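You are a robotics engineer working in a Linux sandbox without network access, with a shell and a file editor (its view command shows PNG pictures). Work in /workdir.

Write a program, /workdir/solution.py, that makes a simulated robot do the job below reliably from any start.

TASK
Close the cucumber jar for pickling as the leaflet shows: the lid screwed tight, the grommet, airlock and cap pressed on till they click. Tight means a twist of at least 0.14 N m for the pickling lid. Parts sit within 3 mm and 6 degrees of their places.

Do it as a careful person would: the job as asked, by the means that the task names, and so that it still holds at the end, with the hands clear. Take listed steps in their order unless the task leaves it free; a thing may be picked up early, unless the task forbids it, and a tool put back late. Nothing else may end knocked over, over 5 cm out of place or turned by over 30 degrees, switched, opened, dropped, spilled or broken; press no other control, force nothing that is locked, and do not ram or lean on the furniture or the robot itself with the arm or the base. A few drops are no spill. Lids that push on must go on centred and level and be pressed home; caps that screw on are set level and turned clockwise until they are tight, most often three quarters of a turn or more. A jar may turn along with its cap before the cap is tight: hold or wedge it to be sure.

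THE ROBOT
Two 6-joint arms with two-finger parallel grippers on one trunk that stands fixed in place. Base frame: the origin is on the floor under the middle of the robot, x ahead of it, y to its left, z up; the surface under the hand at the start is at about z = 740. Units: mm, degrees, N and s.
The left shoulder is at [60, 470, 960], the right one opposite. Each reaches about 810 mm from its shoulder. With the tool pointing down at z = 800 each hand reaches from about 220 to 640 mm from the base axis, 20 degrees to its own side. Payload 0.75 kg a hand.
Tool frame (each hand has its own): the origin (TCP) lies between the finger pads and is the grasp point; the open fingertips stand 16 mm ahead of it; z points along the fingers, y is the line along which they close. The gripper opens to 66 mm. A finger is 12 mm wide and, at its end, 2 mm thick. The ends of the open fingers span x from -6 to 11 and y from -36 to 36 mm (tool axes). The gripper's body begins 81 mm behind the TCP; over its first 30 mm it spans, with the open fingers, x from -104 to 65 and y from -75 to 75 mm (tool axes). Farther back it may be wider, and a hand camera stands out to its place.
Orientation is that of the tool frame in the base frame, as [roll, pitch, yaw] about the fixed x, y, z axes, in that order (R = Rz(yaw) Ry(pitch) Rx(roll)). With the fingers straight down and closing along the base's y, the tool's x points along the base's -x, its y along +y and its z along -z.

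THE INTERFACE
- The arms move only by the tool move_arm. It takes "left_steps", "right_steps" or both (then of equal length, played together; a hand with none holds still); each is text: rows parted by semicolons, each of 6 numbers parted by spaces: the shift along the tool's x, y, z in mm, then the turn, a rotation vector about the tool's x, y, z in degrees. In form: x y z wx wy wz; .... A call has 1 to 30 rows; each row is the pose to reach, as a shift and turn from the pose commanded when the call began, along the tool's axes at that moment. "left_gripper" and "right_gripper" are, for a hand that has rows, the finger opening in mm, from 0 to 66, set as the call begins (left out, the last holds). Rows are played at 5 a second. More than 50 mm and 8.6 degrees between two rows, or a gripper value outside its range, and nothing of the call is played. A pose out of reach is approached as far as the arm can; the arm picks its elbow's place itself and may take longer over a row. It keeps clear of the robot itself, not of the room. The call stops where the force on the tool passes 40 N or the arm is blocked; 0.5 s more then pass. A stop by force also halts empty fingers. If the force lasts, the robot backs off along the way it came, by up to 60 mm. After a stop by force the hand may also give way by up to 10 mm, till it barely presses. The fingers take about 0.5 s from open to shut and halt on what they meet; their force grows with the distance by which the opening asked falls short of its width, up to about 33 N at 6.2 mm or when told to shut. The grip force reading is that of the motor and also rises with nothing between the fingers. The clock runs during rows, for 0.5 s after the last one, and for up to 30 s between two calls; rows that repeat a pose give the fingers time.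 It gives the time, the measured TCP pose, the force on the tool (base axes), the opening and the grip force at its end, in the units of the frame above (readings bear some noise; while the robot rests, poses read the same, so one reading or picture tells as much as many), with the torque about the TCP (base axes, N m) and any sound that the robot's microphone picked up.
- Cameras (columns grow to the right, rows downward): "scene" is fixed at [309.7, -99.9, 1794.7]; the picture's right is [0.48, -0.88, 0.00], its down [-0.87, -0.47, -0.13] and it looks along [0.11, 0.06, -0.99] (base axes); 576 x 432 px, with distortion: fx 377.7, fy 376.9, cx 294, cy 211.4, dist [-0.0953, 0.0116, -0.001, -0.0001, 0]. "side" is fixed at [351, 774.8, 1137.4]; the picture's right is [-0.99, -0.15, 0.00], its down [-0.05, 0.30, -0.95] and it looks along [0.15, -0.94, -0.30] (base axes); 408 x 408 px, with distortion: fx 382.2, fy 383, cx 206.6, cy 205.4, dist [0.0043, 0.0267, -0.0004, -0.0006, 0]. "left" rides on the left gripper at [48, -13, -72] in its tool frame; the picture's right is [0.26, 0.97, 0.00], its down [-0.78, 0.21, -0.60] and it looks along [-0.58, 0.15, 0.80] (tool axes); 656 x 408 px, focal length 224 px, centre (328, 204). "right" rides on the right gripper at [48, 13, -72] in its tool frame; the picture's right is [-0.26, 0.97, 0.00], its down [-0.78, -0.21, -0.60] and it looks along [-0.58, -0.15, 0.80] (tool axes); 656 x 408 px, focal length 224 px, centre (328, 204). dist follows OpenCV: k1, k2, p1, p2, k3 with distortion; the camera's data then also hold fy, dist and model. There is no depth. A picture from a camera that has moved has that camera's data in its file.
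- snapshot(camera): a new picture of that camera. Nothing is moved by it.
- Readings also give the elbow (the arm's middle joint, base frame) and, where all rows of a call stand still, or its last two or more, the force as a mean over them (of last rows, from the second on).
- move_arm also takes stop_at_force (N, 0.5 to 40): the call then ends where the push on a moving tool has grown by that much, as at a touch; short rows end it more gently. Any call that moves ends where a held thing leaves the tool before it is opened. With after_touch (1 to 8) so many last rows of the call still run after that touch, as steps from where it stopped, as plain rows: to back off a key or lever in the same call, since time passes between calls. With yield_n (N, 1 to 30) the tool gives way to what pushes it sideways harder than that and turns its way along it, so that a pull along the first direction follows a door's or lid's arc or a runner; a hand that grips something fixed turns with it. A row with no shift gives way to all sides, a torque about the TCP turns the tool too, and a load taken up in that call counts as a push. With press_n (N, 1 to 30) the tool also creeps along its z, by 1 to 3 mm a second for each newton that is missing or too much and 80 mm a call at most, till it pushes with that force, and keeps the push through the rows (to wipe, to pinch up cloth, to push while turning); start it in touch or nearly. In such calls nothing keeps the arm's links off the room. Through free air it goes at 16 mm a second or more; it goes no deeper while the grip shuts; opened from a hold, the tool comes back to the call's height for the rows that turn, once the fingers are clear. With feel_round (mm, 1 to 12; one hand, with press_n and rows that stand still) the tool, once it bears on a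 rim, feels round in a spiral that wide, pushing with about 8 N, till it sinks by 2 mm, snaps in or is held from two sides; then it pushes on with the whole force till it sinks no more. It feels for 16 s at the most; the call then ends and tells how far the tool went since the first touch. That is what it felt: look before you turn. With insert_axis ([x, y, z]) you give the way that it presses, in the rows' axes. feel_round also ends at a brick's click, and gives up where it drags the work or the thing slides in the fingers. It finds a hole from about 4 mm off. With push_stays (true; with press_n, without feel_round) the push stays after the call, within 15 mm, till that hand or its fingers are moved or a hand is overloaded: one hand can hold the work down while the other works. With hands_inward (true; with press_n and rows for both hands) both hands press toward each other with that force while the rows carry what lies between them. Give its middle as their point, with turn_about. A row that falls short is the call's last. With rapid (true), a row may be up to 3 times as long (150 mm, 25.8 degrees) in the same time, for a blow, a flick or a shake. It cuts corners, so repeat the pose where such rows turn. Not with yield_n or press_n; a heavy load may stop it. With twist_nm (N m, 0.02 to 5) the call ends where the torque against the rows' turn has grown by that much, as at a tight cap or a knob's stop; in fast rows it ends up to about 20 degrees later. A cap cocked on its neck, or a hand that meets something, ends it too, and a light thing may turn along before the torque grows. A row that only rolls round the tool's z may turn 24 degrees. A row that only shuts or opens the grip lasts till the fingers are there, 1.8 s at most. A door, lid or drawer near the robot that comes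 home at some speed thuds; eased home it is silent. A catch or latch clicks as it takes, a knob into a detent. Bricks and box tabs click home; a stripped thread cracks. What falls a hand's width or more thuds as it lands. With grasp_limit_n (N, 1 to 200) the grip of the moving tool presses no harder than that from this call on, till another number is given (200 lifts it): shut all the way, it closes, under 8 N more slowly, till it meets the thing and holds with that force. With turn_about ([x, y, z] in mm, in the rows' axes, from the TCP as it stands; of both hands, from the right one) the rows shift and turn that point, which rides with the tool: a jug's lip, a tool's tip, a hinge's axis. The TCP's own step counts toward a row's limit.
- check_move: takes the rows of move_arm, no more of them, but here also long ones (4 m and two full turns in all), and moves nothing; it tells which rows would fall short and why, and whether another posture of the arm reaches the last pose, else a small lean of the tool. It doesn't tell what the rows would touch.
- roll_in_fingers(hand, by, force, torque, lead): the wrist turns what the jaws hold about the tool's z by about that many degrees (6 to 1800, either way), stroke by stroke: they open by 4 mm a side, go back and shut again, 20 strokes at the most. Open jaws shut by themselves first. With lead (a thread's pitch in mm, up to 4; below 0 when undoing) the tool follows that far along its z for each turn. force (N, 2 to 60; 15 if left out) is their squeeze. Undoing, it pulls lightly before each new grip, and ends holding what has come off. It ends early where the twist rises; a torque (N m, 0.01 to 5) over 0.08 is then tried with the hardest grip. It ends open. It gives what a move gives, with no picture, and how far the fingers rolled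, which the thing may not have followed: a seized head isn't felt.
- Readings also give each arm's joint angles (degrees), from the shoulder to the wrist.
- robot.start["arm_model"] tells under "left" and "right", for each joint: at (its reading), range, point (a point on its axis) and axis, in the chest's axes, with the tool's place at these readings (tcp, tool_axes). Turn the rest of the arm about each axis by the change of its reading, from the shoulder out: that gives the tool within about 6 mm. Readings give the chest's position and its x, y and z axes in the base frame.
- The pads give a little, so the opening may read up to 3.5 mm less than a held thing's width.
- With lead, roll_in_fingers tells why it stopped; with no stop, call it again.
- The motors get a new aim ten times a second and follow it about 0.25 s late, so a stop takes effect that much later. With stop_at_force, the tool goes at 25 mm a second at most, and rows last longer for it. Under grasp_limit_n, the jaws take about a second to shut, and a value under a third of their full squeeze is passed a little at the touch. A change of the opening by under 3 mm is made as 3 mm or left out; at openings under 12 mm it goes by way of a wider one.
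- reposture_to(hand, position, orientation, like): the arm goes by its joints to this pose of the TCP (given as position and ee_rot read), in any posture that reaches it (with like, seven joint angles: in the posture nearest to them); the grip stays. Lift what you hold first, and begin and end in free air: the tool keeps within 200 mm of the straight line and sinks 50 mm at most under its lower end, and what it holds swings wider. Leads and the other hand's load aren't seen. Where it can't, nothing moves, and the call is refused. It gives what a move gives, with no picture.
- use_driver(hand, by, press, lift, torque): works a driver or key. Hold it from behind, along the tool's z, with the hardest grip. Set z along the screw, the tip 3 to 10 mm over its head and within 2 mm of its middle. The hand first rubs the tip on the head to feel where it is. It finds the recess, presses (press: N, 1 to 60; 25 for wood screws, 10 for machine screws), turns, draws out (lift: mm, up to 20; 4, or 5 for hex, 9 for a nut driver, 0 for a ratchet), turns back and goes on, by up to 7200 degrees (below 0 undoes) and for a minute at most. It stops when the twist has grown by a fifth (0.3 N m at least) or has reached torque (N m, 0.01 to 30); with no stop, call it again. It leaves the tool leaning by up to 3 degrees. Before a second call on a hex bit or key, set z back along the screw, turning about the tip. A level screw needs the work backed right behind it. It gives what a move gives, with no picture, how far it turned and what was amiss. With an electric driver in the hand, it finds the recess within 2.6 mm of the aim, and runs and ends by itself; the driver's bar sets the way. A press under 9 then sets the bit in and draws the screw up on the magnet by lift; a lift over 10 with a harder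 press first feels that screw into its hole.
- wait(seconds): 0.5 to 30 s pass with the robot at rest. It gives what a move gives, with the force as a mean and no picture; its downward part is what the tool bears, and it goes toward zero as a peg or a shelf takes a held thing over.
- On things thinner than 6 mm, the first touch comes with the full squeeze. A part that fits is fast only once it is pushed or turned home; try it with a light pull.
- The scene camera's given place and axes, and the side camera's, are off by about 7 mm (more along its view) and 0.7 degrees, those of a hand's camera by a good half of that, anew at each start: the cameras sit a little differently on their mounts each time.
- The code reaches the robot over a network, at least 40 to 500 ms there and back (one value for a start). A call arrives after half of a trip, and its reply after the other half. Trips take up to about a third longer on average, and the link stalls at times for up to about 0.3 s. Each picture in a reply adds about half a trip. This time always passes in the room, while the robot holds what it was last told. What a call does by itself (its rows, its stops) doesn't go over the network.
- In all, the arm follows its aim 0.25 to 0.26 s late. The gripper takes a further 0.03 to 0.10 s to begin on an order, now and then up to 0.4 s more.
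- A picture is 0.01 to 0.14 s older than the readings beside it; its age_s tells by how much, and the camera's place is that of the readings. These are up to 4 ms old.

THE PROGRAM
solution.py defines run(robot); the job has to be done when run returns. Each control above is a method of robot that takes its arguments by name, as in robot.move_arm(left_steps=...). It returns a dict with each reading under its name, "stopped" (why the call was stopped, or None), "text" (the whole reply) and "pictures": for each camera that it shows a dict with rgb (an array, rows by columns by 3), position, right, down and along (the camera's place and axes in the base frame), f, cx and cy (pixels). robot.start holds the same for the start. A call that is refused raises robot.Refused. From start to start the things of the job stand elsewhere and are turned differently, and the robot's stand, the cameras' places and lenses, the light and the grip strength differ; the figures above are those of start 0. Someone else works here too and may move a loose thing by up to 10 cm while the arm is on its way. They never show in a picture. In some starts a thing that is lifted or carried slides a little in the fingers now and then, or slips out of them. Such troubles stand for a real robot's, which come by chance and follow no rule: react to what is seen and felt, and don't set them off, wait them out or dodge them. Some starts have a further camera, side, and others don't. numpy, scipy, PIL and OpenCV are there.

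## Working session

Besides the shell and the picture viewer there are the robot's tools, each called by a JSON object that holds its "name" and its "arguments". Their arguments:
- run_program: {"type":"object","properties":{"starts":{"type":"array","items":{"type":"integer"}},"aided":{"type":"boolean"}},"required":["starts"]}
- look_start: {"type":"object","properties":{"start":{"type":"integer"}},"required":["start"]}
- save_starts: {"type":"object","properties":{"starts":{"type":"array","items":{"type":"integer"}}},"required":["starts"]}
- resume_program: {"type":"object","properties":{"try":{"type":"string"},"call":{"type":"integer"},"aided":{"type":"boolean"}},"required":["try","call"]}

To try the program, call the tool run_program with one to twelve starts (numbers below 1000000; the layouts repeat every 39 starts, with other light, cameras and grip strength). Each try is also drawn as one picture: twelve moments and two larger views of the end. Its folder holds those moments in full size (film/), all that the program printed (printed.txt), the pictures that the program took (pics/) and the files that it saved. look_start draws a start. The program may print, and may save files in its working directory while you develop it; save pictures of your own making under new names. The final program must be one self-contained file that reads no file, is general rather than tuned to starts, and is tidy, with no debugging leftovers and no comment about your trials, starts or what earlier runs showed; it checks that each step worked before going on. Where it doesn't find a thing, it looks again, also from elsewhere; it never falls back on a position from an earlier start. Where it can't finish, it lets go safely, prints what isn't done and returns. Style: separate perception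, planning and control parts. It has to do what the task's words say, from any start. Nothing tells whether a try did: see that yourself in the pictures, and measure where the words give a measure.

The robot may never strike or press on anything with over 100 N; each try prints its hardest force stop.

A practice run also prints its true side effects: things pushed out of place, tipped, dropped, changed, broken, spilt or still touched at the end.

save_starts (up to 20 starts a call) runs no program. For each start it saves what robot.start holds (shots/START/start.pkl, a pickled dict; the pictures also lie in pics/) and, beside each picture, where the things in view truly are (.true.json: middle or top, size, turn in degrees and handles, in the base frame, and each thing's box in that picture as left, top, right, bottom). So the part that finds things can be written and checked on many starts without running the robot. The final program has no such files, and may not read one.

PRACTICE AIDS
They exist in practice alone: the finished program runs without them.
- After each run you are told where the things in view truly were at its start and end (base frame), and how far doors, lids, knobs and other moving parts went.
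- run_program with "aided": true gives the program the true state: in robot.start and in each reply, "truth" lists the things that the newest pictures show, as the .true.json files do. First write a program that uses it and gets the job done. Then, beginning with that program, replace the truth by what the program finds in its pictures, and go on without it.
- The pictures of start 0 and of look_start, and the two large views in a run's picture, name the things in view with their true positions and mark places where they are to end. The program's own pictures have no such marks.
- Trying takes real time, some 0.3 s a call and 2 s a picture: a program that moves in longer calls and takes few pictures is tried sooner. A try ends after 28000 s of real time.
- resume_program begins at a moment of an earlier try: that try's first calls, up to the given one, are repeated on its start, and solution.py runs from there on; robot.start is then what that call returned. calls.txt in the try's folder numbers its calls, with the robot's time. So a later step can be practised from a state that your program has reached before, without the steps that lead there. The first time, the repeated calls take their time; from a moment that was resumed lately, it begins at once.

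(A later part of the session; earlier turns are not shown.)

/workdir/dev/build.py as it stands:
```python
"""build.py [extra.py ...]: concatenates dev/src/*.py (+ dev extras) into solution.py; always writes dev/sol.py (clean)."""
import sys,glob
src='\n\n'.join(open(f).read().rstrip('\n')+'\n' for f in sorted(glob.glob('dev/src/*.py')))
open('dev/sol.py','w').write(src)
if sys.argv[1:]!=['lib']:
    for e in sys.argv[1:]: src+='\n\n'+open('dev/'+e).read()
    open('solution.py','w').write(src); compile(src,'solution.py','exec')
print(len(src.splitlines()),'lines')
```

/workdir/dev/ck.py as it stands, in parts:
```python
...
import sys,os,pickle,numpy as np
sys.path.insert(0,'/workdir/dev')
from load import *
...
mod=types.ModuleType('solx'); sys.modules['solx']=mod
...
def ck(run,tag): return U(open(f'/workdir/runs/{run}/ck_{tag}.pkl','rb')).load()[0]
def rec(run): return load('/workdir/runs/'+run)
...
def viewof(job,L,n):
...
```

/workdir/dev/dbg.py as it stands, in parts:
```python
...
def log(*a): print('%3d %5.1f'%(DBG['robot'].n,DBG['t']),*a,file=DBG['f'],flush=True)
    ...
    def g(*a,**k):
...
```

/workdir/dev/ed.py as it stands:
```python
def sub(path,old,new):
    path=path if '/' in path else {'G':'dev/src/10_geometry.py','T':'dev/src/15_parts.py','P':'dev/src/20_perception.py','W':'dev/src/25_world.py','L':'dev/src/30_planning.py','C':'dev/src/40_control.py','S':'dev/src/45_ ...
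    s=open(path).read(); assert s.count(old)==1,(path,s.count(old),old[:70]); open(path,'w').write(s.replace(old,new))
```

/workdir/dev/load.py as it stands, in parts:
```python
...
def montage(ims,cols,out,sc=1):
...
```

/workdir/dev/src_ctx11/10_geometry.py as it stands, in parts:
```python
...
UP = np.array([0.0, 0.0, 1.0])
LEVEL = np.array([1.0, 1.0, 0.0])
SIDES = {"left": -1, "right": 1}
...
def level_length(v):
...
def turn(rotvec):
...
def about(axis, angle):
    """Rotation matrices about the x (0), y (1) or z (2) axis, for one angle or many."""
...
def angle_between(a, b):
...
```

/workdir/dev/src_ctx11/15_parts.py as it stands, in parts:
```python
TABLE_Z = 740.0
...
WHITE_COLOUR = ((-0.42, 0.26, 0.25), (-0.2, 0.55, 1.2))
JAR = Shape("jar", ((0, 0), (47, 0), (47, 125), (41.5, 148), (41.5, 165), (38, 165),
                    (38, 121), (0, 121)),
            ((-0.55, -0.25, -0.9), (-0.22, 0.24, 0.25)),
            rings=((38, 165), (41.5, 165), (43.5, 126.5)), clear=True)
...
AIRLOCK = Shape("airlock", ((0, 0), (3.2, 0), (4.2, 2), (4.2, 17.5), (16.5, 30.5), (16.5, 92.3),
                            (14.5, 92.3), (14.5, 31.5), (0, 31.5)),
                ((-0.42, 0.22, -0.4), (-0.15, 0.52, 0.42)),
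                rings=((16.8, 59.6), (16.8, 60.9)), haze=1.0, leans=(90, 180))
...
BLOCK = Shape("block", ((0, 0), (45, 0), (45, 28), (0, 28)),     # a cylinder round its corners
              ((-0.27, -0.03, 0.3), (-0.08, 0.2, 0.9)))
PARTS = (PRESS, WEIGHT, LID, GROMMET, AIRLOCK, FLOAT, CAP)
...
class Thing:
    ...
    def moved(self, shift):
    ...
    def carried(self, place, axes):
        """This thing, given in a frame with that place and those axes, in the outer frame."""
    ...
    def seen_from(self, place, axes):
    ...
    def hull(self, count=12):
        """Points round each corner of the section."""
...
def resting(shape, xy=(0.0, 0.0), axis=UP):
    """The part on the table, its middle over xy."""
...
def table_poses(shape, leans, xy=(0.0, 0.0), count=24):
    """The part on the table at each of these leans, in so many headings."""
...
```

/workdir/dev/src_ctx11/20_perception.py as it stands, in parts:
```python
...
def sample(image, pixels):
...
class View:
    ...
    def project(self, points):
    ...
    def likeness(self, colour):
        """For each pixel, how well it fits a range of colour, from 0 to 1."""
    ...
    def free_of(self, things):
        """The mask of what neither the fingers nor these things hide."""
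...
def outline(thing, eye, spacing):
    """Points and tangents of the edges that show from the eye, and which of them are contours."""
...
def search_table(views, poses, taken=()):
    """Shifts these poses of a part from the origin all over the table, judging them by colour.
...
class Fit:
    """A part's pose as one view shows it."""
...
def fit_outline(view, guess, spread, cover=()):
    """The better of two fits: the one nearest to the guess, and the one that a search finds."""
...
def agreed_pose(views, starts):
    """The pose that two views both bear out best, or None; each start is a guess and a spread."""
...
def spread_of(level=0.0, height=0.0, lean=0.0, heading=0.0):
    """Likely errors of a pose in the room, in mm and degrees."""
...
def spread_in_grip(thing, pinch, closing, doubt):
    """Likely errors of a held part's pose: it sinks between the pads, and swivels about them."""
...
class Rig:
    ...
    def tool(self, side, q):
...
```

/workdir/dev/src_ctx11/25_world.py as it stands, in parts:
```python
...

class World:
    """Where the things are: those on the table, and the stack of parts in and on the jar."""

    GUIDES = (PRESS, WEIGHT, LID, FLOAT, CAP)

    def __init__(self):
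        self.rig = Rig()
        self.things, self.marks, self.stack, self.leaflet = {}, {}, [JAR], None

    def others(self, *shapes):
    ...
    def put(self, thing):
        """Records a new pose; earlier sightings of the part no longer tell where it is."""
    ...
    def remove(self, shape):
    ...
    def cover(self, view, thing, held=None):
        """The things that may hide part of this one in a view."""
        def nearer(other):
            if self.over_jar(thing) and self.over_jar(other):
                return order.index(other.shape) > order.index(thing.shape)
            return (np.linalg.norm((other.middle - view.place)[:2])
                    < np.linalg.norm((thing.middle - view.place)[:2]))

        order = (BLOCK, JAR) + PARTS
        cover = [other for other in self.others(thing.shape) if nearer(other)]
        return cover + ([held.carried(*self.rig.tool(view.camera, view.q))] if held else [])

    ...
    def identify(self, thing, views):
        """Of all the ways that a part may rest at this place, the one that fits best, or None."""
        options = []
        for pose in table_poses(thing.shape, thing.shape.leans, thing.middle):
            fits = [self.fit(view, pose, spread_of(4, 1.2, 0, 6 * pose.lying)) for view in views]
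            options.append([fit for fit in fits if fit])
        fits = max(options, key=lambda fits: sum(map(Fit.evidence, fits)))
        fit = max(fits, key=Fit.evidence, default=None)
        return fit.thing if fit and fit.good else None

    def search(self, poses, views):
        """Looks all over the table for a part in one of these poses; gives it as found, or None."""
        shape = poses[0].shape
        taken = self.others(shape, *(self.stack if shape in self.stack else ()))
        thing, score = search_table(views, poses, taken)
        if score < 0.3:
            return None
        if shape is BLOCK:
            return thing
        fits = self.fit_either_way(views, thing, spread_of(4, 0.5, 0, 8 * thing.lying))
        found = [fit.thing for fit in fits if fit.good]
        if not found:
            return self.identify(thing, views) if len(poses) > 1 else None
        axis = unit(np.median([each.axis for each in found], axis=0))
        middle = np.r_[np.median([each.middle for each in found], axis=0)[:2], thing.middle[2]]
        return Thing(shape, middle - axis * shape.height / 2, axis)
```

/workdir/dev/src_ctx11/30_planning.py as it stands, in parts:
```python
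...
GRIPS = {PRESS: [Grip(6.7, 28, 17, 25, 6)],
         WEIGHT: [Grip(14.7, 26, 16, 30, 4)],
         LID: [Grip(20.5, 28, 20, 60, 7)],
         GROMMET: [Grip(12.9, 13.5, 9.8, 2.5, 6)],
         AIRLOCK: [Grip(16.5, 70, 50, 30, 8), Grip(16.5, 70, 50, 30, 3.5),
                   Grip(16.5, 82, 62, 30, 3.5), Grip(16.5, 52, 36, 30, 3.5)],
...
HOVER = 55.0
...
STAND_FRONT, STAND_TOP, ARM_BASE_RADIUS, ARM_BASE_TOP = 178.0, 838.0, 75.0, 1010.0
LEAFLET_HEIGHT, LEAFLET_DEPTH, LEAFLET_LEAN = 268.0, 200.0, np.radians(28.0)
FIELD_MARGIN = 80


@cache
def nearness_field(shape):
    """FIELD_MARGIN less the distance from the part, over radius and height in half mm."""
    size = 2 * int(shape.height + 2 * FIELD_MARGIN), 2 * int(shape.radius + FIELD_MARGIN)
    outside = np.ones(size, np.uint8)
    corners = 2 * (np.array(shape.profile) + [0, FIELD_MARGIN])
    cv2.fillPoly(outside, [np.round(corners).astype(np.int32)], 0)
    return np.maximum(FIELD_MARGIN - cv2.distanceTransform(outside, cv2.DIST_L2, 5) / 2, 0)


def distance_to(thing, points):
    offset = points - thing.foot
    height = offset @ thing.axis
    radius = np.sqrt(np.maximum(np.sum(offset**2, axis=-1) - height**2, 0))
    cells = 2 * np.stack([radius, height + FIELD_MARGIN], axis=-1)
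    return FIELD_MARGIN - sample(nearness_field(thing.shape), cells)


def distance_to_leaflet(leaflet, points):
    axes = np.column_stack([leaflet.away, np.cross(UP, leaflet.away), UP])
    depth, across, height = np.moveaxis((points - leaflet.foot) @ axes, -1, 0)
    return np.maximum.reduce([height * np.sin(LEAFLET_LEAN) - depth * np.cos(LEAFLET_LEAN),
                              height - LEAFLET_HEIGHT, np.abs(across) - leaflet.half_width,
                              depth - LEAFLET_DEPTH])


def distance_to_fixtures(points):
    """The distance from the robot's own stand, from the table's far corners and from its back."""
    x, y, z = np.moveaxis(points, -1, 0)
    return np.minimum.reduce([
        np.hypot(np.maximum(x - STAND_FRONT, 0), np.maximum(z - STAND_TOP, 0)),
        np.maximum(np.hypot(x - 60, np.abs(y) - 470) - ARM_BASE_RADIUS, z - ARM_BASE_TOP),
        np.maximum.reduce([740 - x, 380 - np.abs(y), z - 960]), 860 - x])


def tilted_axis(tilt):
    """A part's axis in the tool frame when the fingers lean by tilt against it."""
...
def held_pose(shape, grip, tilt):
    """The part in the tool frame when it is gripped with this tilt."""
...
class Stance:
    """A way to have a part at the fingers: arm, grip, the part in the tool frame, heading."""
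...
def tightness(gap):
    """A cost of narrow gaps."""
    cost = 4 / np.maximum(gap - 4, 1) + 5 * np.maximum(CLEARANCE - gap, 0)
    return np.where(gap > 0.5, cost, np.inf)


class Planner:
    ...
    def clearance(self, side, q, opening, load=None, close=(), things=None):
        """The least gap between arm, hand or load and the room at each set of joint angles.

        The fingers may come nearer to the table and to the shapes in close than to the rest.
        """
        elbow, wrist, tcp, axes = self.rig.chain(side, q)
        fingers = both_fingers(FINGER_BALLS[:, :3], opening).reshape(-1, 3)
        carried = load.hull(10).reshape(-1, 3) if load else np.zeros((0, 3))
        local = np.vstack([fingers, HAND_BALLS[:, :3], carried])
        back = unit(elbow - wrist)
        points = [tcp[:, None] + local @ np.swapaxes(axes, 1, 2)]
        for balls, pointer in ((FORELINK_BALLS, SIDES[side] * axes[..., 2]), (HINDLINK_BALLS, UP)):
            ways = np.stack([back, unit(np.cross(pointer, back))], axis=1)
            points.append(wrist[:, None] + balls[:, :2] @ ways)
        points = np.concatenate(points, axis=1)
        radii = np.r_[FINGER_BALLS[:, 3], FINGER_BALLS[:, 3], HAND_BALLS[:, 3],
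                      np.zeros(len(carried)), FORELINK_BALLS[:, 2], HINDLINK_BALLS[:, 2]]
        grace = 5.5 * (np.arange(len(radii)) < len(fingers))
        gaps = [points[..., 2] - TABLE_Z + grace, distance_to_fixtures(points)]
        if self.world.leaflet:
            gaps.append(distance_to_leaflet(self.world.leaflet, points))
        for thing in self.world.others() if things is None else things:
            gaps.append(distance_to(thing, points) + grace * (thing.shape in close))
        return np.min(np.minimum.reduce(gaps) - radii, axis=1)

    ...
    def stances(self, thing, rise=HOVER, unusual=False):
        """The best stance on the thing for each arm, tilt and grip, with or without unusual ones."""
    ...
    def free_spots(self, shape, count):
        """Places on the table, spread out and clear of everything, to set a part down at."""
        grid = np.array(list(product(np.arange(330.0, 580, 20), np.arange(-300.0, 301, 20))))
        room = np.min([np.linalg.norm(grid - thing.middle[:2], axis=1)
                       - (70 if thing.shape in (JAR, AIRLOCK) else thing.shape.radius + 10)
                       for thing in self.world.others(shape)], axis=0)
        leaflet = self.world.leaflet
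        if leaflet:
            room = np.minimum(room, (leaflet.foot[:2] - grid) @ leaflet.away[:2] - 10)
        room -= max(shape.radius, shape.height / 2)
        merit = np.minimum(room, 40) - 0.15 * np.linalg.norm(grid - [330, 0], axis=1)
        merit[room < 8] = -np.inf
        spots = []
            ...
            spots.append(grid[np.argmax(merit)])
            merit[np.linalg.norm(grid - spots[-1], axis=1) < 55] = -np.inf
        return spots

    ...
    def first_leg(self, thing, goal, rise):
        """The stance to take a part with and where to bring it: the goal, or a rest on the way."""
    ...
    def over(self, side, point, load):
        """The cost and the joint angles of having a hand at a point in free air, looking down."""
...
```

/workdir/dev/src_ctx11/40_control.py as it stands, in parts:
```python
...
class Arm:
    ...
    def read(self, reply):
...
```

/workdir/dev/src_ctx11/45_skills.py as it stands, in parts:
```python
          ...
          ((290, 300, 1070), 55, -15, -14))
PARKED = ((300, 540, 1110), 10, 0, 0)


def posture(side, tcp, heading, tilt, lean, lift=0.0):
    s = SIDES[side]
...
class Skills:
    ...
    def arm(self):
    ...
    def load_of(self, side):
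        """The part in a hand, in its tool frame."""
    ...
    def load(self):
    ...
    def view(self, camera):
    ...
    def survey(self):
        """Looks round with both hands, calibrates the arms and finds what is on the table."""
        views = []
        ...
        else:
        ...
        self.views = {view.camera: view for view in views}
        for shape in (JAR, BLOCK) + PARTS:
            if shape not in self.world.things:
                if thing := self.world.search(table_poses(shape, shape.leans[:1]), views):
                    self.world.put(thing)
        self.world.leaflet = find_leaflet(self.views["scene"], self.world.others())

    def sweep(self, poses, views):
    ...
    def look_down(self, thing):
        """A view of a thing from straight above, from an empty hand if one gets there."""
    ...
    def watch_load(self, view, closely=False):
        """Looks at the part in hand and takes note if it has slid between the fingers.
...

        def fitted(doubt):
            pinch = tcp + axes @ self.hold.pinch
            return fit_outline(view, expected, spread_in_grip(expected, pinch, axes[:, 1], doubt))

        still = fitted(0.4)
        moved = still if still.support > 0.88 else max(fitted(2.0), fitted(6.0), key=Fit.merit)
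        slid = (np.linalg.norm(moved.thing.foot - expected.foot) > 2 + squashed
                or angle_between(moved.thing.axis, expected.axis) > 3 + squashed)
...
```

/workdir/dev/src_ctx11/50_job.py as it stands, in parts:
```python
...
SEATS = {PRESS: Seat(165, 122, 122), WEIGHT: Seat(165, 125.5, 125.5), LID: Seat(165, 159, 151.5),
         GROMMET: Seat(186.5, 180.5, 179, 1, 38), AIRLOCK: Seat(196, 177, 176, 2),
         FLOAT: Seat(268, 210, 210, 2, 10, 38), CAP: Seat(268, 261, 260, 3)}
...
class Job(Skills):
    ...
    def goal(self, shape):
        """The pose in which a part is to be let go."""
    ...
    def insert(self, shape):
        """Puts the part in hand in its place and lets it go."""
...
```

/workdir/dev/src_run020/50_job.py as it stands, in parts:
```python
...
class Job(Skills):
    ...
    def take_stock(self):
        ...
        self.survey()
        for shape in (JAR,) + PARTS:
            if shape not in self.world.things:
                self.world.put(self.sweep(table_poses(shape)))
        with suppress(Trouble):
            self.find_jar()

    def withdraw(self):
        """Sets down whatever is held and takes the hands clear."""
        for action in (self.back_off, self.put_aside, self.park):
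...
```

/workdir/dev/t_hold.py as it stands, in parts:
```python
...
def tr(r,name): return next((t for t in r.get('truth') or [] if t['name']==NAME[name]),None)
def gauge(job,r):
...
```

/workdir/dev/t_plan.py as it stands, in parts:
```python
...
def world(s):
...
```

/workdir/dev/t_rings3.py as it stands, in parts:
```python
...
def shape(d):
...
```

```bash
cd /workdir && cat > /tmp/e1.py <<'E'
import sys; sys.path.insert(0,'/workdir/dev')
from ed import sub
s=open('dev/src/25_world.py').read()
new='''LEAFLET_HEIGHT, LEAFLET_DEPTH, LEAFLET_LEAN = 268.0, 200.0, np.radians(28.0)


@dataclass(frozen=True)
class Obstacle:
    """A thing with flat faces: a point, the faces' outward normals and their distances from it."""
    origin: np.ndarray
    normals: tuple
    offsets: tuple

    def distance(self, points):
        return np.max((points - self.origin) @ np.transpose(self.normals) - self.offsets, axis=-1)


def level_grid(xs, ys, z):
    return np.stack(np.meshgrid(xs, ys, [z]), axis=-1)[:, :, 0]


def largest_patch(grid, mask):
    """The points of a grid in the largest patch of its mask, specks and cracks ignored."""
    mask = cv2.morphologyEx(mask.astype(np.uint8), cv2.MORPH_OPEN, np.ones((3, 3)))
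    count, labels = cv2.connectedComponents(cv2.morphologyEx(mask, cv2.MORPH_CLOSE, np.ones((5, 5))))
    return max((grid[labels == label] for label in range(1, count)), key=len, default=[])


def find_leaflet(view, things):
    """The leaflet, which stands like a tent, from the straight line of its foot; or None."""
    grid = level_grid(np.arange(380.0, 900, 4), np.arange(-520.0, 520, 4), TABLE_Z)
    white = sample(view.likeness(WHITE_COLOUR) * view.free_of(things), view.project(grid))
    cells = largest_patch(grid, white > 0.3)
    if len(cells) < 400:
        return None

    def front(away):
        return cells[cells @ away < np.percentile(cells @ away, 0.3) + 20]

    away = max(about(2, np.arange(-40.0, 41))[:, :, 0], key=lambda way: len(front(way)))
    across = np.cross(UP, away)
    low, high = np.percentile(front(away) @ across, [0, 100])
    foot = away * np.min(front(away) @ away) + across * (low + high) / 2 + TABLE_Z * UP
    face, half = UP * np.sin(LEAFLET_LEAN) - away * np.cos(LEAFLET_LEAN), max((high - low) / 2, 210)
    return Obstacle(foot, (face, away, across, -across, UP),
                    (0, LEAFLET_DEPTH, half, half, LEAFLET_HEIGHT))


def find_block(views, things):
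    """The wooden block, from the rectangle of its top; or None."""
    block, score = search_table(views, [resting(BLOCK)], things)
    if score < 0.3:
        return None
    span = np.arange(-80.0, 80, 1.5)
    grid = block.foot + level_grid(span, span, BLOCK.height)
    seen = np.array([sample(view.free_of(things), view.project(grid)) for view in views])
    alike = np.array([sample(view.likeness(BLOCK.colour), view.project(grid)) for view in views])
    share = np.sum(seen * alike, axis=0) / (seen.sum(axis=0) + 0.1)
    cells = largest_patch(grid, share >= 0.6 * np.percentile(share, 90))
    middle, sides, angle = cv2.minAreaRect(cells[:, :2].astype(np.float32))
    x, y, _ = about(2, angle).T
    return Obstacle(np.r_[middle, TABLE_Z], (x, -x, y, -y, UP),
                    (*np.repeat(sides, 2) / 2 + 1, BLOCK.height))


'''
open('dev/src/25_world.py','w').write(new+s[s.index('class World:'):])
sub('W','self.things, self.marks, self.stack, self.leaflet = {}, {}, [JAR], None','self.things, self.marks, self.stack, self.obstacles = {}, {}, [JAR], []')
sub('W','order = (BLOCK, JAR) + PARTS','order = (JAR,) + PARTS')
sub('W','''        if shape is BLOCK:
            return thing
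''','')
sub('L','LEAFLET_HEIGHT, LEAFLET_DEPTH, LEAFLET_LEAN = 268.0, 200.0, np.radians(28.0)\n','')
s=open('dev/src/30_planning.py').read()
a=s.index('def distance_to_leaflet'); b=s.index('def distance_to_fixtures')
open('dev/src/30_planning.py','w').write(s[:a]+s[b:])
sub('L','''        if self.world.leaflet:
            gaps.append(distance_to_leaflet(self.world.leaflet, points))
''','''        gaps += [obstacle.distance(points) for obstacle in self.world.obstacles]
''')
sub('L','''        grid = np.array(list(product(np.arange(330.0, 580, 20), np.arange(-300.0, 301, 20))))
        room = np.min([np.linalg.norm(grid - thing.middle[:2], axis=1)
                       - (70 if thing.shape in (JAR, AIRLOCK) else thing.shape.radius + 10)
                       for thing in self.world.others(shape)], axis=0)
        leaflet = self.world.leaflet
        if leaflet:
            room = np.minimum(room, (leaflet.foot[:2] - grid) @ leaflet.away[:2] - 10)
        room -= max(shape.radius, shape.height / 2)
        merit = np.minimum(room, 40) - 0.15 * np.linalg.norm(grid - [330, 0], axis=1)
''','''        grid = level_grid(np.arange(330.0, 580, 20), np.arange(-300.0, 301, 20), TABLE_Z)
        grid = grid.reshape(-1, 3)
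        gaps = [obstacle.distance(grid) - 10 for obstacle in self.world.obstacles]
        gaps += [level_length(grid - thing.middle)
                 - (70 if thing.shape in (JAR, AIRLOCK) else thing.shape.radius + 10)
                 for thing in self.world.others(shape)]
        room = np.min(gaps, axis=0) - max(shape.radius, shape.height / 2)
        merit = np.minimum(room, 40) - 0.15 * level_length(grid - [330, 0, 0])
''')
sub('L','merit[np.linalg.norm(grid - spots[-1], axis=1) < 55]','merit[level_length(grid - spots[-1]) < 55]')
sub('S','''        for shape in (JAR, BLOCK) + PARTS:
            if shape not in self.world.things:
                if thing := self.world.search(table_poses(shape, shape.leans[:1]), views):
                    self.world.put(thing)
        self.world.leaflet = find_leaflet(self.views["scene"], self.world.others())
''','''        for shape in (JAR,) + PARTS:
            if shape not in self.world.things:
                if thing := self.world.search(table_poses(shape, shape.leans[:1]), views):
                    self.world.put(thing)
        things = self.world.others()
        found = find_leaflet(self.views["scene"], things), find_block(views, things)
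        self.world.obstacles = list(filter(None, found))
''')
E
python3 /tmp/e1.py && python3 dev/build.py lib && cat >> dev/ck.py <<'E'
def short(run,n):
    L=[]; f=open(f'/workdir/runs/{run}/rec.pkl','rb')
    for i in range(n):
        nm,kw,r=pickle.load(f)
        for p in r['pictures'].values(): p['rgb']=cv2.imdecode(p['rgb'],1)
        L.append((nm,kw,r))
    return L
class Leaflet: pass
mod.Leaflet=Leaflet
def upgrade(job,run):
    """Old checkpoints: obstacles from the survey."""
    w=job.world
    if not hasattr(w,'obstacles'):
        j0=ck(run,'press'); L=short(run,18); V=[viewof(j0,L,i) for i in range(1,18) if L[i][0]=='snapshot']; th=j0.world.others(BLOCK)
        w.obstacles=list(filter(None,(find_leaflet([v for v in V if v.camera=='scene'][-1],th),find_block(V,th)))); w.remove(BLOCK)
    return job
E
cat > /tmp/a.py <<'E'
import sys,time; sys.path.insert(0,'/workdir/dev')
from ck import *
run='028_start29'; job=upgrade(ck(run,'airlock'),run); w=job.world
for o in w.obstacles: print(o)
t=w.things[AIRLOCK]; print(t.middle,t.axis)
t0=time.time(); S=job.planner.stances(t,HOVER,True)
for s in S:
    if np.isfinite(s.cost): print(s.side,s.grip,round(np.degrees(np.arctan2(-s.held.axis[0],-s.held.axis[2]))),s.heading,round(s.cost,1))
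print(time.time()-t0)
s,end=job.planner.first_leg(t,job.goal(AIRLOCK),SEATS[AIRLOCK].rise); print(s,end.foot,end.axis,time.time()-t0)
E
python3 /tmp/a.py 2>&1 | cut -c1-330
```

```text
2294 lines
Obstacle(origin=array([ 733.18, -167.35,  740.  ]), normals=(array([-0.88, -0.09,  0.47]), array([0.99, 0.1 , 0.  ]), array([-0.1 ,  0.99,  0.  ]), array([ 0.1 , -0.99, -0.  ]), array([0., 0., 1.])), offsets=(0, 200.0, np.float64(215.96353950684008), np.float64(215.96353950684008), 268.0))
Obstacle(origin=array([ 552.25, -251.75,  740.  ]), normals=(array([0., 1., 0.]), array([-0., -1., -0.]), array([-1.,  0.,  0.]), array([ 1., -0., -0.]), array([0., 0., 1.])), offsets=(np.float64(36.25), np.float64(36.25), np.float64(31.75), np.float64(31.75), 28))
[ 570.92 -188.12  756.5 ] [ 0.96 -0.29  0.  ]
right Grip(radius=16.5, height=82, floor=62, force=30, margin=3.5) -99 175.0 41.5
right Grip(radius=16.5, height=82, floor=62, force=30, margin=3.5) -81 195.0 43.6
right Grip(radius=16.5, height=82, floor=62, force=30, margin=3.5) 81 15.0 36.6
right Grip(radius=16.5, height=82, floor=62, force=30, margin=3.5) 90 10.0 30.1
right Grip(radius=16.5, height=82, floor=62, force=30, margin=3.5) 99 355.0 42.5
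right Grip(radius=16.5, height=82, floor=62, force=30, margin=3.5) 108 350.0 31.7
right Grip(radius=16.5, height=82, floor=62, force=30, margin=3.5) 117 345.0 28.7
right Grip(radius=16.5, height=52, floor=36, force=30, margin=3.5) 108 340.0 48.7
1.28859281539917
Stance(side='right', grip=Grip(radius=16.5, height=82, floor=62, force=30, margin=3.5), held=Thing(shape=Shape(name='airlock', profile=((0, 0), (3.2, 0), (4.2, 2), (4.2, 17.5), (16.5, 30.5), (16.5, 92.3), (14.5, 92.3), (14.5, 31.5), (0, 31.5)), colour=((-0.42, 0.22, -0.4), (-0.15, 0.52, 0.42)), rings=((16.8, 59.6), (16.8, 60.9))
```

```bash
cd /workdir && cat > /tmp/e2.py <<'E'
import sys; sys.path.insert(0,'/workdir/dev')
from ed import sub
sub('L','return np.where(gap > 0.5, cost, np.inf)','return np.where(gap > -2, cost, np.inf)')
sub('L','"""A cost of narrow gaps."""','"""A cost of narrow gaps; the balls that stand for the arm are a little larger than it."""')
sub('W','''        """Of all the ways that a part may rest at this place, the one that fits best, or None."""
        options = []
        for pose in table_poses(thing.shape, thing.shape.leans, thing.middle):
            fits = [self.fit(view, pose, spread_of(4, 1.2, 0, 6 * pose.lying)) for view in views]
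            options.append([fit for fit in fits if fit])
        fits = max(options, key=lambda fits: sum(map(Fit.evidence, fits)))
        fit = max(fits, key=Fit.evidence, default=None)
        return fit.thing if fit and fit.good else None
''','''        """Of all the ways that a part may rest at this place, the one that fits best, or None.

        With two views, it may also be found propped up on something else.
        """
        def fitted(pose):
            fits = [self.fit(view, pose, spread_of(4, 1.2, 0, 6 * pose.lying)) for view in views]
            return list(filter(None, fits))

        def evidence(fits):
            return sum(map(Fit.evidence, fits))

        shape = thing.shape
        fits = max(map(fitted, table_poses(shape, shape.leans, thing.middle)), key=evidence)
        if len(views) == 2 and not (fits and min(fit.support for fit in fits) > 0.75):
            guesses = [pose.moved(rise * UP) for rise in (5, 20)
                       for pose in table_poses(shape, {25, *shape.leans}, thing.middle, 6)]
            propped = agreed_pose(views, product(guesses, [spread_of(5, 5, 10)]))
            if propped and propped.hull()[..., 2].min() > TABLE_Z - 3:
                fits = max(fits, fitted(propped), key=evidence)
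        fit = max(fits, key=Fit.evidence, default=None)
        return fit.thing if fit and fit.good else None
''')
E
python3 /tmp/e2.py && python3 dev/build.py lib && cat > dev/t_ident.py <<'E'
"""t_ident.py run..: repeats each identification of a run with the present code."""
import sys,time; sys.path.insert(0,'/workdir/dev')
from t_hold import *
for run in sys.argv[1:]:
    L=rec(run); part=None; seen=0
    for w in [l.split() for l in open(f'runs/{run}/log.txt')]:
        if len(w)<4: continue
        if w[2]=='CHECKPOINT':
            part=w[3]; job=ck(run,part); job.world.remove(BLOCK); seen=0
            if part=='press': g=gauge(job,L[int(w[0])][2])
        if w[2]=='IDENT' and part and w[4]=='2' and L[int(w[0])-1][0]=='move_arm' and L[int(w[0])-2][0]=='snapshot' and w[3]==part:
            n=int(w[0]); seen+=1
            if seen>4: continue
            t=tr(L[n][2],part); sh=globals()[part.upper()]
            if not t: continue
            V=[viewof(job,L,n-2),viewof(job,L,n)]; job.world.remove(sh); t0=time.time()
            c=g(t['centre']); r=job.world.identify(resting(sh,c+np.random.default_rng(n).normal(size=3)*4),V)
            print(run,n,part,'truth t%s'%t['tilt'],c.round(),'->',r and ('lean %.0f'%angle_between(r.axis,UP),(r.middle-c).round(1)),'%.1fs'%(time.time()-t0),'was',' '.join(w[5:9]))
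E
python3 dev/t_ident.py 028_start23 028_start28 028_start29 028_start30 028_start31
```

```text
2307 lines
028_start23 40 press truth t0 [231.  50. 759.] -> ('lean 0', array([ 1.1, -0.3,  1.1])) 7.5s was ('lean 0 head 0',
028_start23 92 weight truth t26 [394. 182. 769.] -> ('lean 25', array([ 0.4,  0.6, -0.3])) 9.5s was None
028_start23 94 weight truth t26 [394. 182. 769.] -> ('lean 25', array([ 0.7,  0.5, -0.3])) 8.4s was ('lean 133 head -17',
028_start23 98 weight truth t26 [394. 182. 769.] -> ('lean 25', array([ 0.9,  0.7, -0.5])) 9.8s was ('lean 133 head -38',
028_start23 106 weight truth t26 [394. 182. 769.] -> ('lean 25', array([ 0.3,  0.4, -0.5])) 10.1s was ('lean 133 head -81',
028_start28 40 press truth t0 [522. 239. 759.] -> ('lean 0', array([-0.9,  0. , -0.5])) 3.4s was ('lean 0 head 0',
028_start28 107 weight truth t0 [232. -71. 757.] -> ('lean 0', array([-1.6,  1. ,  0.6])) 9.6s was ('lean 0 head 0',
028_start29 40 press truth t0 [475.  60. 759.] -> ('lean 0', array([0.5, 2.8, 2.5])) 3.7s was ('lean 0 head 0',
028_start29 106 weight truth t0 [ 585. -106.  757.] -> ('lean 0', array([0.9, 0.9, 1.2])) 5.5s was ('lean 0 head 0',
028_start29 175 lid truth t0 [562. 236. 758.] -> ('lean 0', array([ 3.9, -0.1,  0.6])) 0.2s was ('lean 0 head 0',
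028_start29 265 grommet truth t90 [ 519. -126.  752.] -> ('lean 90', array([ 0.2,  0.4, -0.8])) 4.6s was ('lean 90 head -70',
028_start29 336 airlock truth t91 [ 570. -187.  757.] -> ('lean 90', array([ 0.6, -0.6, -0.6])) 5.1s was ('lean 90 head -19',
028_start29 344 airlock truth t91 [ 570. -187.  757.] -> ('lean 90', array([ 1.1, -0.8, -0.9])) 5.2s was ('lean 90 head -18',
028_start29 352 airlock truth t91 [ 570. -187.  757.] -> ('lean 90', array([ 2.3,  0. , -0.7])) 4.7s was ('lean 90 head -19',
028_start29 360 airlock truth t91 [ 570. -187.  757.] -> ('lean 90', array([ 1.7, -0.2, -1.1])) 4.8s was ('lean 90 head -18',
028_start30 38 press truth t0 [435. -16. 759.] -> ('lean 0', array([0.1, 0.8, 0.1])) 3.2s was ('lean 0 head 0',
028_start30 104 weight truth t0 [342. 157. 757.] -> ('lean 0', array([-0.9,  2.1, -0.9])) 4.1s was ('lean 0 head 0',
028_start30 161 lid truth t0 [419.  59. 758.] -> ('lean 0', array([ 0.7,  1.7, -0.2])) 0.2s was ('lean 0 head 0',
028_start30 243 grommet truth t0 [ 516. -279.  748.] -> ('lean 0', array([-0.3, -0. ,  1.5])) 5.0s was ('lean 0 head 0',
028_start31 67 press truth t0 [263.  14. 759.] -> ('lean 0', array([-0.1, -0.5, -1.6])) 3.3s was ('lean 0 head 0',
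028_start31 117 weight truth t0 [319.  32. 757.] -> ('lean 0', array([ 0. ,  0.4, -0.4])) 3.5s was ('lean 0 head 0',
028_start31 168 lid truth t0 [455. -86. 758.] -> ('lean 0', array([ 0.7, -0.2, -0.1])) 0.2s was ('lean 0 head 0',
028_start31 240 grommet truth t0 [387.  -0. 748.] -> ('lean 0', array([ 0.3,  0. , -0.4])) 4.8s was ('lean 0 head 0',
028_start31 294 airlock truth t91 [ 278. -225.  757.] -> ('lean 90', array([-0. , -2. ,  0.9])) 5.3s was ('lean 90 head 51',
```

```bash
cd /workdir && grep -h "fit p.* airlock" runs/02[0178]*/log.txt | awk '{print}' | head -0; python3 - <<'E'
import glob,numpy as np
# support of the first ('still') fit in each picture taken while a part is held
from collections import defaultdict
D=defaultdict(list)
for f in sorted(glob.glob('/workdir/runs/02[678]*/log.txt')):
    held=None; last=None
    for l in open(f):
        w=l.split()
        if len(w)<3: continue
        if w[2]=='PICK': part=w[3]
        if w[2]=='HELD': held=part
        if w[2] in('LEAVE','SET_DOWN') or 'slipped' in l: held=None
        if held and w[2]=='fit' and w[4]==held and w[3]!=last:
            last=w[3]; D[held].append((float(w[5].split('/')[0]),f.split('/')[3],w[3]))
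for k,v in D.items():
    v.sort(); a=np.array([x[0] for x in v]); print(k,len(a),np.percentile(a,[2,5,10,25,50]).round(2),[x for x in v if x[0]<.6 and x[1]!='028_start31'][:8])
E
```

```text
press 138 [0.62 0.73 0.79 0.84 0.9 ] [(0.33, '026_start16', 'p45'), (0.49, '026_start23', 'p32'), (0.49, '026_start23', 'p35')]
weight 114 [0.74 0.77 0.79 0.83 0.87] [(0.15, '026_start19', 'p80')]
lid 77 [0.63 0.65 0.7  0.72 0.76] [(0.2, '027_start17', 'p107')]
grommet 17 [0.52 0.53 0.57 0.7  0.79] [(0.51, '027_start21', 'p191'), (0.53, '026_start21', 'p176'), (0.59, '028_start30', 'p256')]
airlock 135 [0.35 0.4  0.46 0.83 0.89] []
float 74 [0.58 0.72 0.8  0.87 0.94] [(0.41, '026_start21', 'p286'), (0.48, '026_start21', 'p284')]
cap 41 [0.62 0.84 0.87 0.91 0.95] [(0.24, '027_start21', 'p314')]
```

```bash
cd /workdir && for x in 026_start16:45 026_start23:32 026_start19:80 027_start17:107 027_start21:314; do echo == $x; awk -v n=${x#*:} '$1==n' runs/${x%:*}/log.txt | cut -c10-130; done; python3 dev/t_hold.py 027_start21 027_start17 | cut -c1-400
```

```text
== 026_start16:45
     fit p45 press 0.33/0.48/0.89 d [-1.1 -0.3 -0.3] 0.5 deg foot [233.6 -18.8 868.1] BAD
     fit p45 press 0.88/0.46/0.91 d [ 1.6  4.4 -0.2] 12.3 deg foot [236.2 -14.2 868.3] 
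     fit p45 press 0.88/0.46/0.91 d [ 1.6  4.3 -0.2] 12.4 deg foot [236.2 -14.2 868.3] 
 SLID [-4.6  0.   0.1] 12.4 deg
 LOWERED False
== 026_start23:32
     fit p32 press 0.49/0.49/0.95 d [-0.   0.5  0.1] 0.0 deg foot [198.3 -45.8 956.1] BAD
     fit p32 press 0.97/0.55/0.92 d [-0.2  0.9 -5.7] 0.3 deg foot [198.2 -45.4 950.3] 
     fit p32 press 0.90/0.55/0.92 d [-0.2  0.9 -5.5] 0.5 deg foot [198.1 -45.4 950.5] 
 SLID [ 1.4 -0.1  5.5] 0.3 deg
     fit p32 jar 0.79/0.94/0.71 d [3.2 2.1 1.2] 0.0 deg foot [302.6 -20.4 740.3] 
== 026_start19:80
     fit p80 weight 0.15/0.67/0.28 d [-0.3  0.1 -0.4] 0.6 deg foot [329.8  -1.2 790.2] BAD
     fit p80 weight 0.20/0.71/0.39 d [-3.6 -6.3  0.5] 2.4 deg foot [326.4  -7.5 791.1] BAD
     fit p80 weight 0.17/0.96/0.66 d [-12.3 -20.3 -12.4] 2.5 deg foot [317.8 -21.5 778.3] BAD
 INSERT
== 027_start17:107
     fit p107 lid 0.20/0.71/1.00 d [ 0.1  0.4 -0.2] 0.4 deg foot [ 360.1 -142.   897. ] BAD
     fit p107 lid 0.76/0.69/1.00 d [2.2 2.7 1.8] 2.9 deg foot [ 362.2 -139.7  899. ] 
     fit p107 lid 0.76/0.69/1.00 d [2.2 2.7 1.8] 2.8 deg foot [ 362.2 -139.7  899. ] 
 SLID [-3.7  0.1 -1.4] 2.8 deg
 LOWERED True
 LEAVE
== 027_start21:314
     fit p314 cap 0.24/0.75/0.93 d [-0.5  0.2 -0.5] 1.1 deg foot [466.  143.3 997. ] BAD
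     fit p314 cap 0.89/0.69/0.77 d [ 1.7 -1.5  4.3] 0.9 deg foot [ 468.2  141.7 1001.8] 
     fit p314 cap 0.95/0.70/0.77 d [ 2.4 -2.   4.1] 0.7 deg foot [ 468.9  141.1 1001.6] 
 SLID [-5.   0.  -0.9] 0.7 deg
 LOWERED True
 LEAVE
027_start21
  press   36:(0,0 t0) 38:(0,-0 t0) 40:(1,1 t1) 43:(0,0 t1) 54:(1,-0 t0)
  weight  66:(0,0 t0) 68:(1,0 t0) 70:(1,-0 t0) 73:(-0,-0 t0) 87:(0,-0 t1)
  lid     101:(0,0 t0)
  lid     126:(0,0 t0) 128:(-0,-0 t1) 130:(1,-1 t0) 133:(2,-1 t0) 142:(1,-1 t0)
  grommet 184:(0,0 t1) 188:(0,3 t6) 191:(1,3 t6) SLID[-0.4 -0. 3.2] 4.1 deg
  airlock 222:(0,0 t90) 224:(-0,0 t90) 226:(-1,-1 t13) 229:(-1,-1 t2) SLID[0.1 -0.6 -0.1] 0.7 deg 248:(-1,-1 t5)
  float   265:(0,0 t0) 267:(0,0 t0) 270:(2,1 t14) 273:(2,1 t1) 281:(1,1 t1)
  cap     296:(0,0 t0) 298:(-0,0 t1) 300:(0,1 t13) 303:(1,1 t0) 314:(-4,-1 t0) SLID[-5. 0. -0.9] 0.7 deg
027_start17
  press   26:(0,0 t0) 28:(0,0 t1) 30:(-1,0 t0) 33:(-1,-1 t1) 46:(-1,-1 t0)
  weight  56:(0,0 t0) 58:(-0,0 t1) 60:(0,0 t0) 63:(0,0 t0) 78:(0,0 t0)
  lid     93:(0,0 t0) 95:(1,0 t0) 97:(-0,0 t0) 100:(-0,-1 t1) 107:(-0,-1 t2) SLID[-3.7 0.1 -1.4] 2.8 deg
  grommet 148:(0,0 t0) 152:(-1,-1 t0) 155:(-1,-0 t0) SLID[0.3 0.2 0.6] 0.3 deg
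  airlock 192:(0,0 t90) 194:(-0,0 t90) 196:(-2,-0 t26) 199:(-1,-0 t1) SLID[0.2 -0.2 -0.6] 0.1 deg 209:(-2,-0 t1)
  float   227:(0,0 t0) 229:(0,-0 t0) 231:(0,-0 t1) 234:(-0,-0 t0) 243:(0,-0 t0)
  cap     257:(0,0 t0) 259:(-0,-0 t1) 261:(-0,-1 t0) 264:(-0,-1 t0) 272:(0,-1 t0)
```

```bash
cd /workdir && cat > /tmp/e3.py <<'E'
import sys; sys.path.insert(0,'/workdir/dev')
from ed import sub
sub('W','''            if propped and propped.hull()[..., 2].min() > TABLE_Z - 3:
                fits = max(fits, fitted(propped), key=evidence)
''','''            if propped and evidence(rivals := fitted(propped)) > 1.2 * evidence(fits):
                fits = rivals
''')
sub('W','''        if not found:
            return self.identify(thing, views) if len(poses) > 1 else None
''','''        if not found:
            return self.identify(thing, views) or (thing if score > 0.5 else None)
''')
sub('W','''        """Looks all over the table for a part in one of these poses; gives it as found, or None."""
''','''        """Looks all over the table for a part in one of these poses; gives it roughly, or None."""
''')
sub('S','''        def fitted(doubt):
            pinch = tcp + axes @ self.hold.pinch
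            return fit_outline(view, expected, spread_in_grip(expected, pinch, axes[:, 1], doubt))

        still = fitted(0.4)
        moved = still if still.support > 0.88 else max(fitted(2.0), fitted(6.0), key=Fit.merit)
''','''        def fitted(doubt, swivel=0.0):
            pinch = tcp + axes @ self.hold.pinch
            guess = expected.moved(-pinch).carried(pinch, turn(swivel * axes[:, 1]))
            return fit_outline(view, guess, spread_in_grip(guess, pinch, axes[:, 1], doubt))

        still = fitted(0.4)
        moved = still if still.support > 0.88 else max(fitted(2.0), fitted(6.0), key=Fit.merit)
        if still.support < 0.55 and moved.support < 0.75:
            moved = max(moved, *(fitted(5.0, swivel) for swivel in SWIVELS), key=Fit.merit)
''')
sub('S','''PARKED = ((300, 540, 1110), 10, 0, 0)
''','''PARKED = ((300, 540, 1110), 10, 0, 0)
MID_TABLE = np.array([380.0, 0.0, 0.0])
SWIVELS = np.r_[-105.0:0:15, 15.0:106:15]      # by which a part may have swung between the pads
''')
sub('S','''        options = []
        for side in SIDES:
            load = self.load_of(side)
            height = top + 70 + (load.shape.height / 2 if load else 0)
            cost, q = self.planner.over(side, thing.middle * LEVEL + height * UP, load)
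            options.append((cost + 3 * (side != self.working) + 15 * bool(load), side, q))
''','''        options = []
        for side, inward in product(SIDES, (0.0, 0.2, 0.4, 0.7)):
            load = self.load_of(side)
            height = top + 70 + (load.shape.height / 2 if load else 0)
            point = (1 - inward) * thing.middle * LEVEL + inward * MID_TABLE + height * UP
            cost, q = self.planner.over(side, point, load)
            cost += 3 * (side != self.working) + 15 * bool(load) + 60 * inward
            options.append((cost, side, q))
''')
E
python3 /tmp/e3.py && python3 dev/build.py lib && cat > /tmp/a.py <<'E'
import sys,time; sys.path.insert(0,'/workdir/dev')
from t_hold import *
run='028_start31'; L=rec(run); job=upgrade(ck(run,'airlock'),run); g=gauge(ck(run,'press'),L[19][2])
for n in (305,308,317,326,329):
    if L[n][0]!='snapshot': continue
    v=viewof(job,L,n)
    if v.camera!='right': continue
    job.working='right'; job.arm.q=v.q; job.arm.opening=32
    job.hold=Stance('right',GRIPS[AIRLOCK][0],held_pose(AIRLOCK,GRIPS[AIRLOCK][0],90).moved([-1.3,0,-1.3])); t0=time.time()
    job.watch_load(v); h=job.load; t=h.carried(*job.tool())
    print(n,'tilt %.1f'%np.degrees(np.arctan2(-h.axis[0],-h.axis[2])),'lean %.1f'%angle_between(t.axis,UP),tr(L[n][2],'airlock')['tilt'],t.middle-g(tr(L[n][2],'airlock')['centre']),'%.1fs'%(time.time()-t0))
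run='028_start30'; L=rec(run); job=upgrade(ck(run,'airlock'),run); g=gauge(ck(run,'press'),L[19][2]); t=tr(L[300][2],'airlock'); print(t)
a=resting(AIRLOCK,g(t['centre']),about(2,t['yaw']+90)[:,0]); job.world.put(a)
job.look=lambda *a:print('look',a[1],a[2]); job.look_down(a)
try:
    s,end=job.planner.first_leg(a,job.goal(AIRLOCK),SEATS[AIRLOCK].rise); print(s.side,s.grip,s.held.axis,s.cost,end.foot)
except Trouble as e: print(e)
E
python3 /tmp/a.py 2>&1 | cut -c1-250
```

```text
2314 lines
305 tilt 166.3 lean 101.9 54 [ 48.69 -28.96  17.96] 1.9s
308 tilt 90.0 lean 0.5 80 [ 33.53 -21.38 -14.74] 2.0s
317 tilt 90.0 lean 0.3 80 [ 33.26 -20.36 -15.25] 2.2s
{'name': 'airlock', 'centre': [250.0, -403.0, 757.0], 'size': [34.0, 34.0, 92.0], 'yaw': 79.0, 'tilt': 91, 'foot_top_z': [732.0, 781.0]}
look right [ 17.57 -10.85 149.03   3.3   42.42  -1.58]
right Grip(radius=16.5, height=70, floor=50, force=30, margin=8) [-1. -0. -0.] 2.349900356711797 [306.93 -39.97 756.5 ]
```

```bash
cd /workdir && cat > /tmp/a.py <<'E'
import sys,time; sys.path.insert(0,'/workdir/dev')
from t_hold import *
run='028_start31'; L=rec(run); job=upgrade(ck(run,'airlock'),run); g=gauge(ck(run,'press'),L[19][2]); ims=[]
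for n in (305,308,317):
    v=viewof(job,L,n); tcp,axes=job.rig.tool('right',v.q)
    hold=Stance('right',GRIPS[AIRLOCK][0],held_pose(AIRLOCK,GRIPS[AIRLOCK][0],90).moved([-1.3,0,-1.3]))
    exp=hold.held.carried(tcp,axes); pinch=tcp+axes@hold.pinch; t=tr(L[n][2],'airlock')
    print(n,'true middle in tool',(g(t['centre'])-tcp)@axes,'pinch',hold.pinch)
    F=[]
    for sw in np.r_[-105.:106:15]:
        gs=exp.moved(-pinch).carried(pinch,turn(sw*axes[:,1])); f=fit_outline(v,gs,spread_in_grip(gs,pinch,axes[:,1],5)); h=f.thing.seen_from(tcp,axes); F.append(f)
        print('  ',sw,'%.2f/%.2f/%.2f len %d sur %.1f'%(f.support,f.visible,f.colour,f.length,f.surprise),'tilt %.0f'%np.degrees(np.arctan2(-h.axis[0],-h.axis[2])),h.middle.round(1))
    for f in (F[1],F[2]):
        im=v.image.clip(0,255).astype(np.uint8).copy()
        for x,y in v.project(outline(f.thing,v.place,1.5)[0]).round().astype(int):
            if 0<=x<656 and 0<=y<408: im[y,x]=(255,0,255)
        ims.append(im[60:260,230:450])
montage(ims,3,'/tmp/m.png',2)
E
python3 /tmp/a.py 2>&1 | cut -c1-250 | head -34
```

```text
305 true middle in tool [ 9.67 -0.68 46.77] pinch [1.2 0.  7.7]
   -105.0 0.73/0.79/0.91 len 191 sur 16.2 tilt 7 [12.2  0.5 35.3]
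   -90.0 0.76/0.80/0.85 len 194 sur 11.0 tilt 2 [10.   1.  35.4]
   -75.0 0.76/0.80/0.88 len 206 sur 8.0 tilt 10 [12.3  0.8 35.4]
   -60.0 0.78/0.75/0.79 len 221 sur 4.8 tilt 20 [ 2.3 -0.2 26.4]
   -45.0 0.76/0.78/0.85 len 266 sur 11.2 tilt 31 [ 3.2 -0.1 22.2]
   -30.0 0.55/0.72/0.92 len 195 sur 4.8 tilt 75 [27.2  0.1 14.2]
   -15.0 0.55/0.79/0.89 len 220 sur 1.2 tilt 71 [26.4  0.2 17.3]
   0.0 0.69/0.71/0.96 len 196 sur 9.5 tilt 102 [36.4 -0.   8.9]
   15.0 0.52/0.71/0.75 len 205 sur 3.7 tilt 108 [20.2 -0.6 -0.8]
   30.0 0.65/0.77/0.86 len 199 sur 9.4 tilt 137 [20.5 -0.7 -8.4]
   45.0 0.68/0.76/0.86 len 194 sur 2.7 tilt 138 [18.8 -0.1 -7.5]
   60.0 0.67/0.59/0.86 len 79 sur 1.5 tilt 151 [ 14.5  -0.  -11.6]
   75.0 0.74/0.54/0.73 len 140 sur 0.3 tilt 164 [  7.2  -0.  -15.4]
   90.0 0.83/0.76/0.86 len 182 sur 10.4 tilt 166 [ 17.9   0.4 -12.1]
   105.0 0.57/0.64/0.69 len 186 sur 8.7 tilt -175 [-11.8  -0.1 -22.1]
308 true middle in tool [10.65 -1.34 47.57] pinch [1.2 0.  7.7]
   -105.0 0.63/0.81/0.82 len 173 sur 19.0 tilt -35 [ 2.3 -0.1 30.6]
   -90.0 0.59/0.75/0.97 len 185 sur 2.4 tilt 4 [ 8.5 -0.2 31.4]
   -75.0 0.61/0.78/0.95 len 203 sur 3.4 tilt 14 [10.4  0.2 33.3]
   -60.0 0.63/0.78/0.95 len 212 sur 6.5 tilt 14 [10.4  0.2 33.3]
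   -45.0 0.55/0.78/0.93 len 231 sur 10.4 tilt 23 [ 9.4  0.4 31.3]
   -30.0 0.50/0.77/0.81 len 219 sur 0.7 tilt 60 [21.8 -0.1 20.2]
   -15.0 0.59/0.67/0.97 len 182 sur 18.8 tilt 94 [38.5 -0.   3.1]
   0.0 0.67/0.63/0.97 len 173 sur 12.9 tilt 101 [36.9  0.2  0.2]
   15.0 0.67/0.62/0.98 len 178 sur 8.1 tilt 107 [37.4  0.1 -0.7]
   30.0 0.69/0.66/0.98 len 192 sur 6.2 tilt 125 [31.   0.  -5.1]
   45.0 0.71/0.61/0.87 len 178 sur 12.0 tilt 120 [36.4 -0.1 -5.2]
   60.0 0.65/0.77/0.99 len 202 sur 4.5 tilt 136 [22.1 -0.  -9.2]
   75.0 0.62/0.70/0.99 len 173 sur 6.1 tilt 166 [ 18.3  -0.4 -15.8]
   90.0 0.64/0.70/0.99 len 174 sur 7.9 tilt 168 [ 17.1   0.1 -16.2]
   105.0 0.48/0.65/0.87 len 185 sur 4.4 tilt -169 [-11.   -0.1 -17.2]
317 true middle in tool [ 9.88 -0.88 46.72] pinch [1.2 0.  7.7]
   -105.0 0.60/0.69/0.85 len 153 sur 0.9 tilt -15 [-4.8 -0.3 31.6]
```

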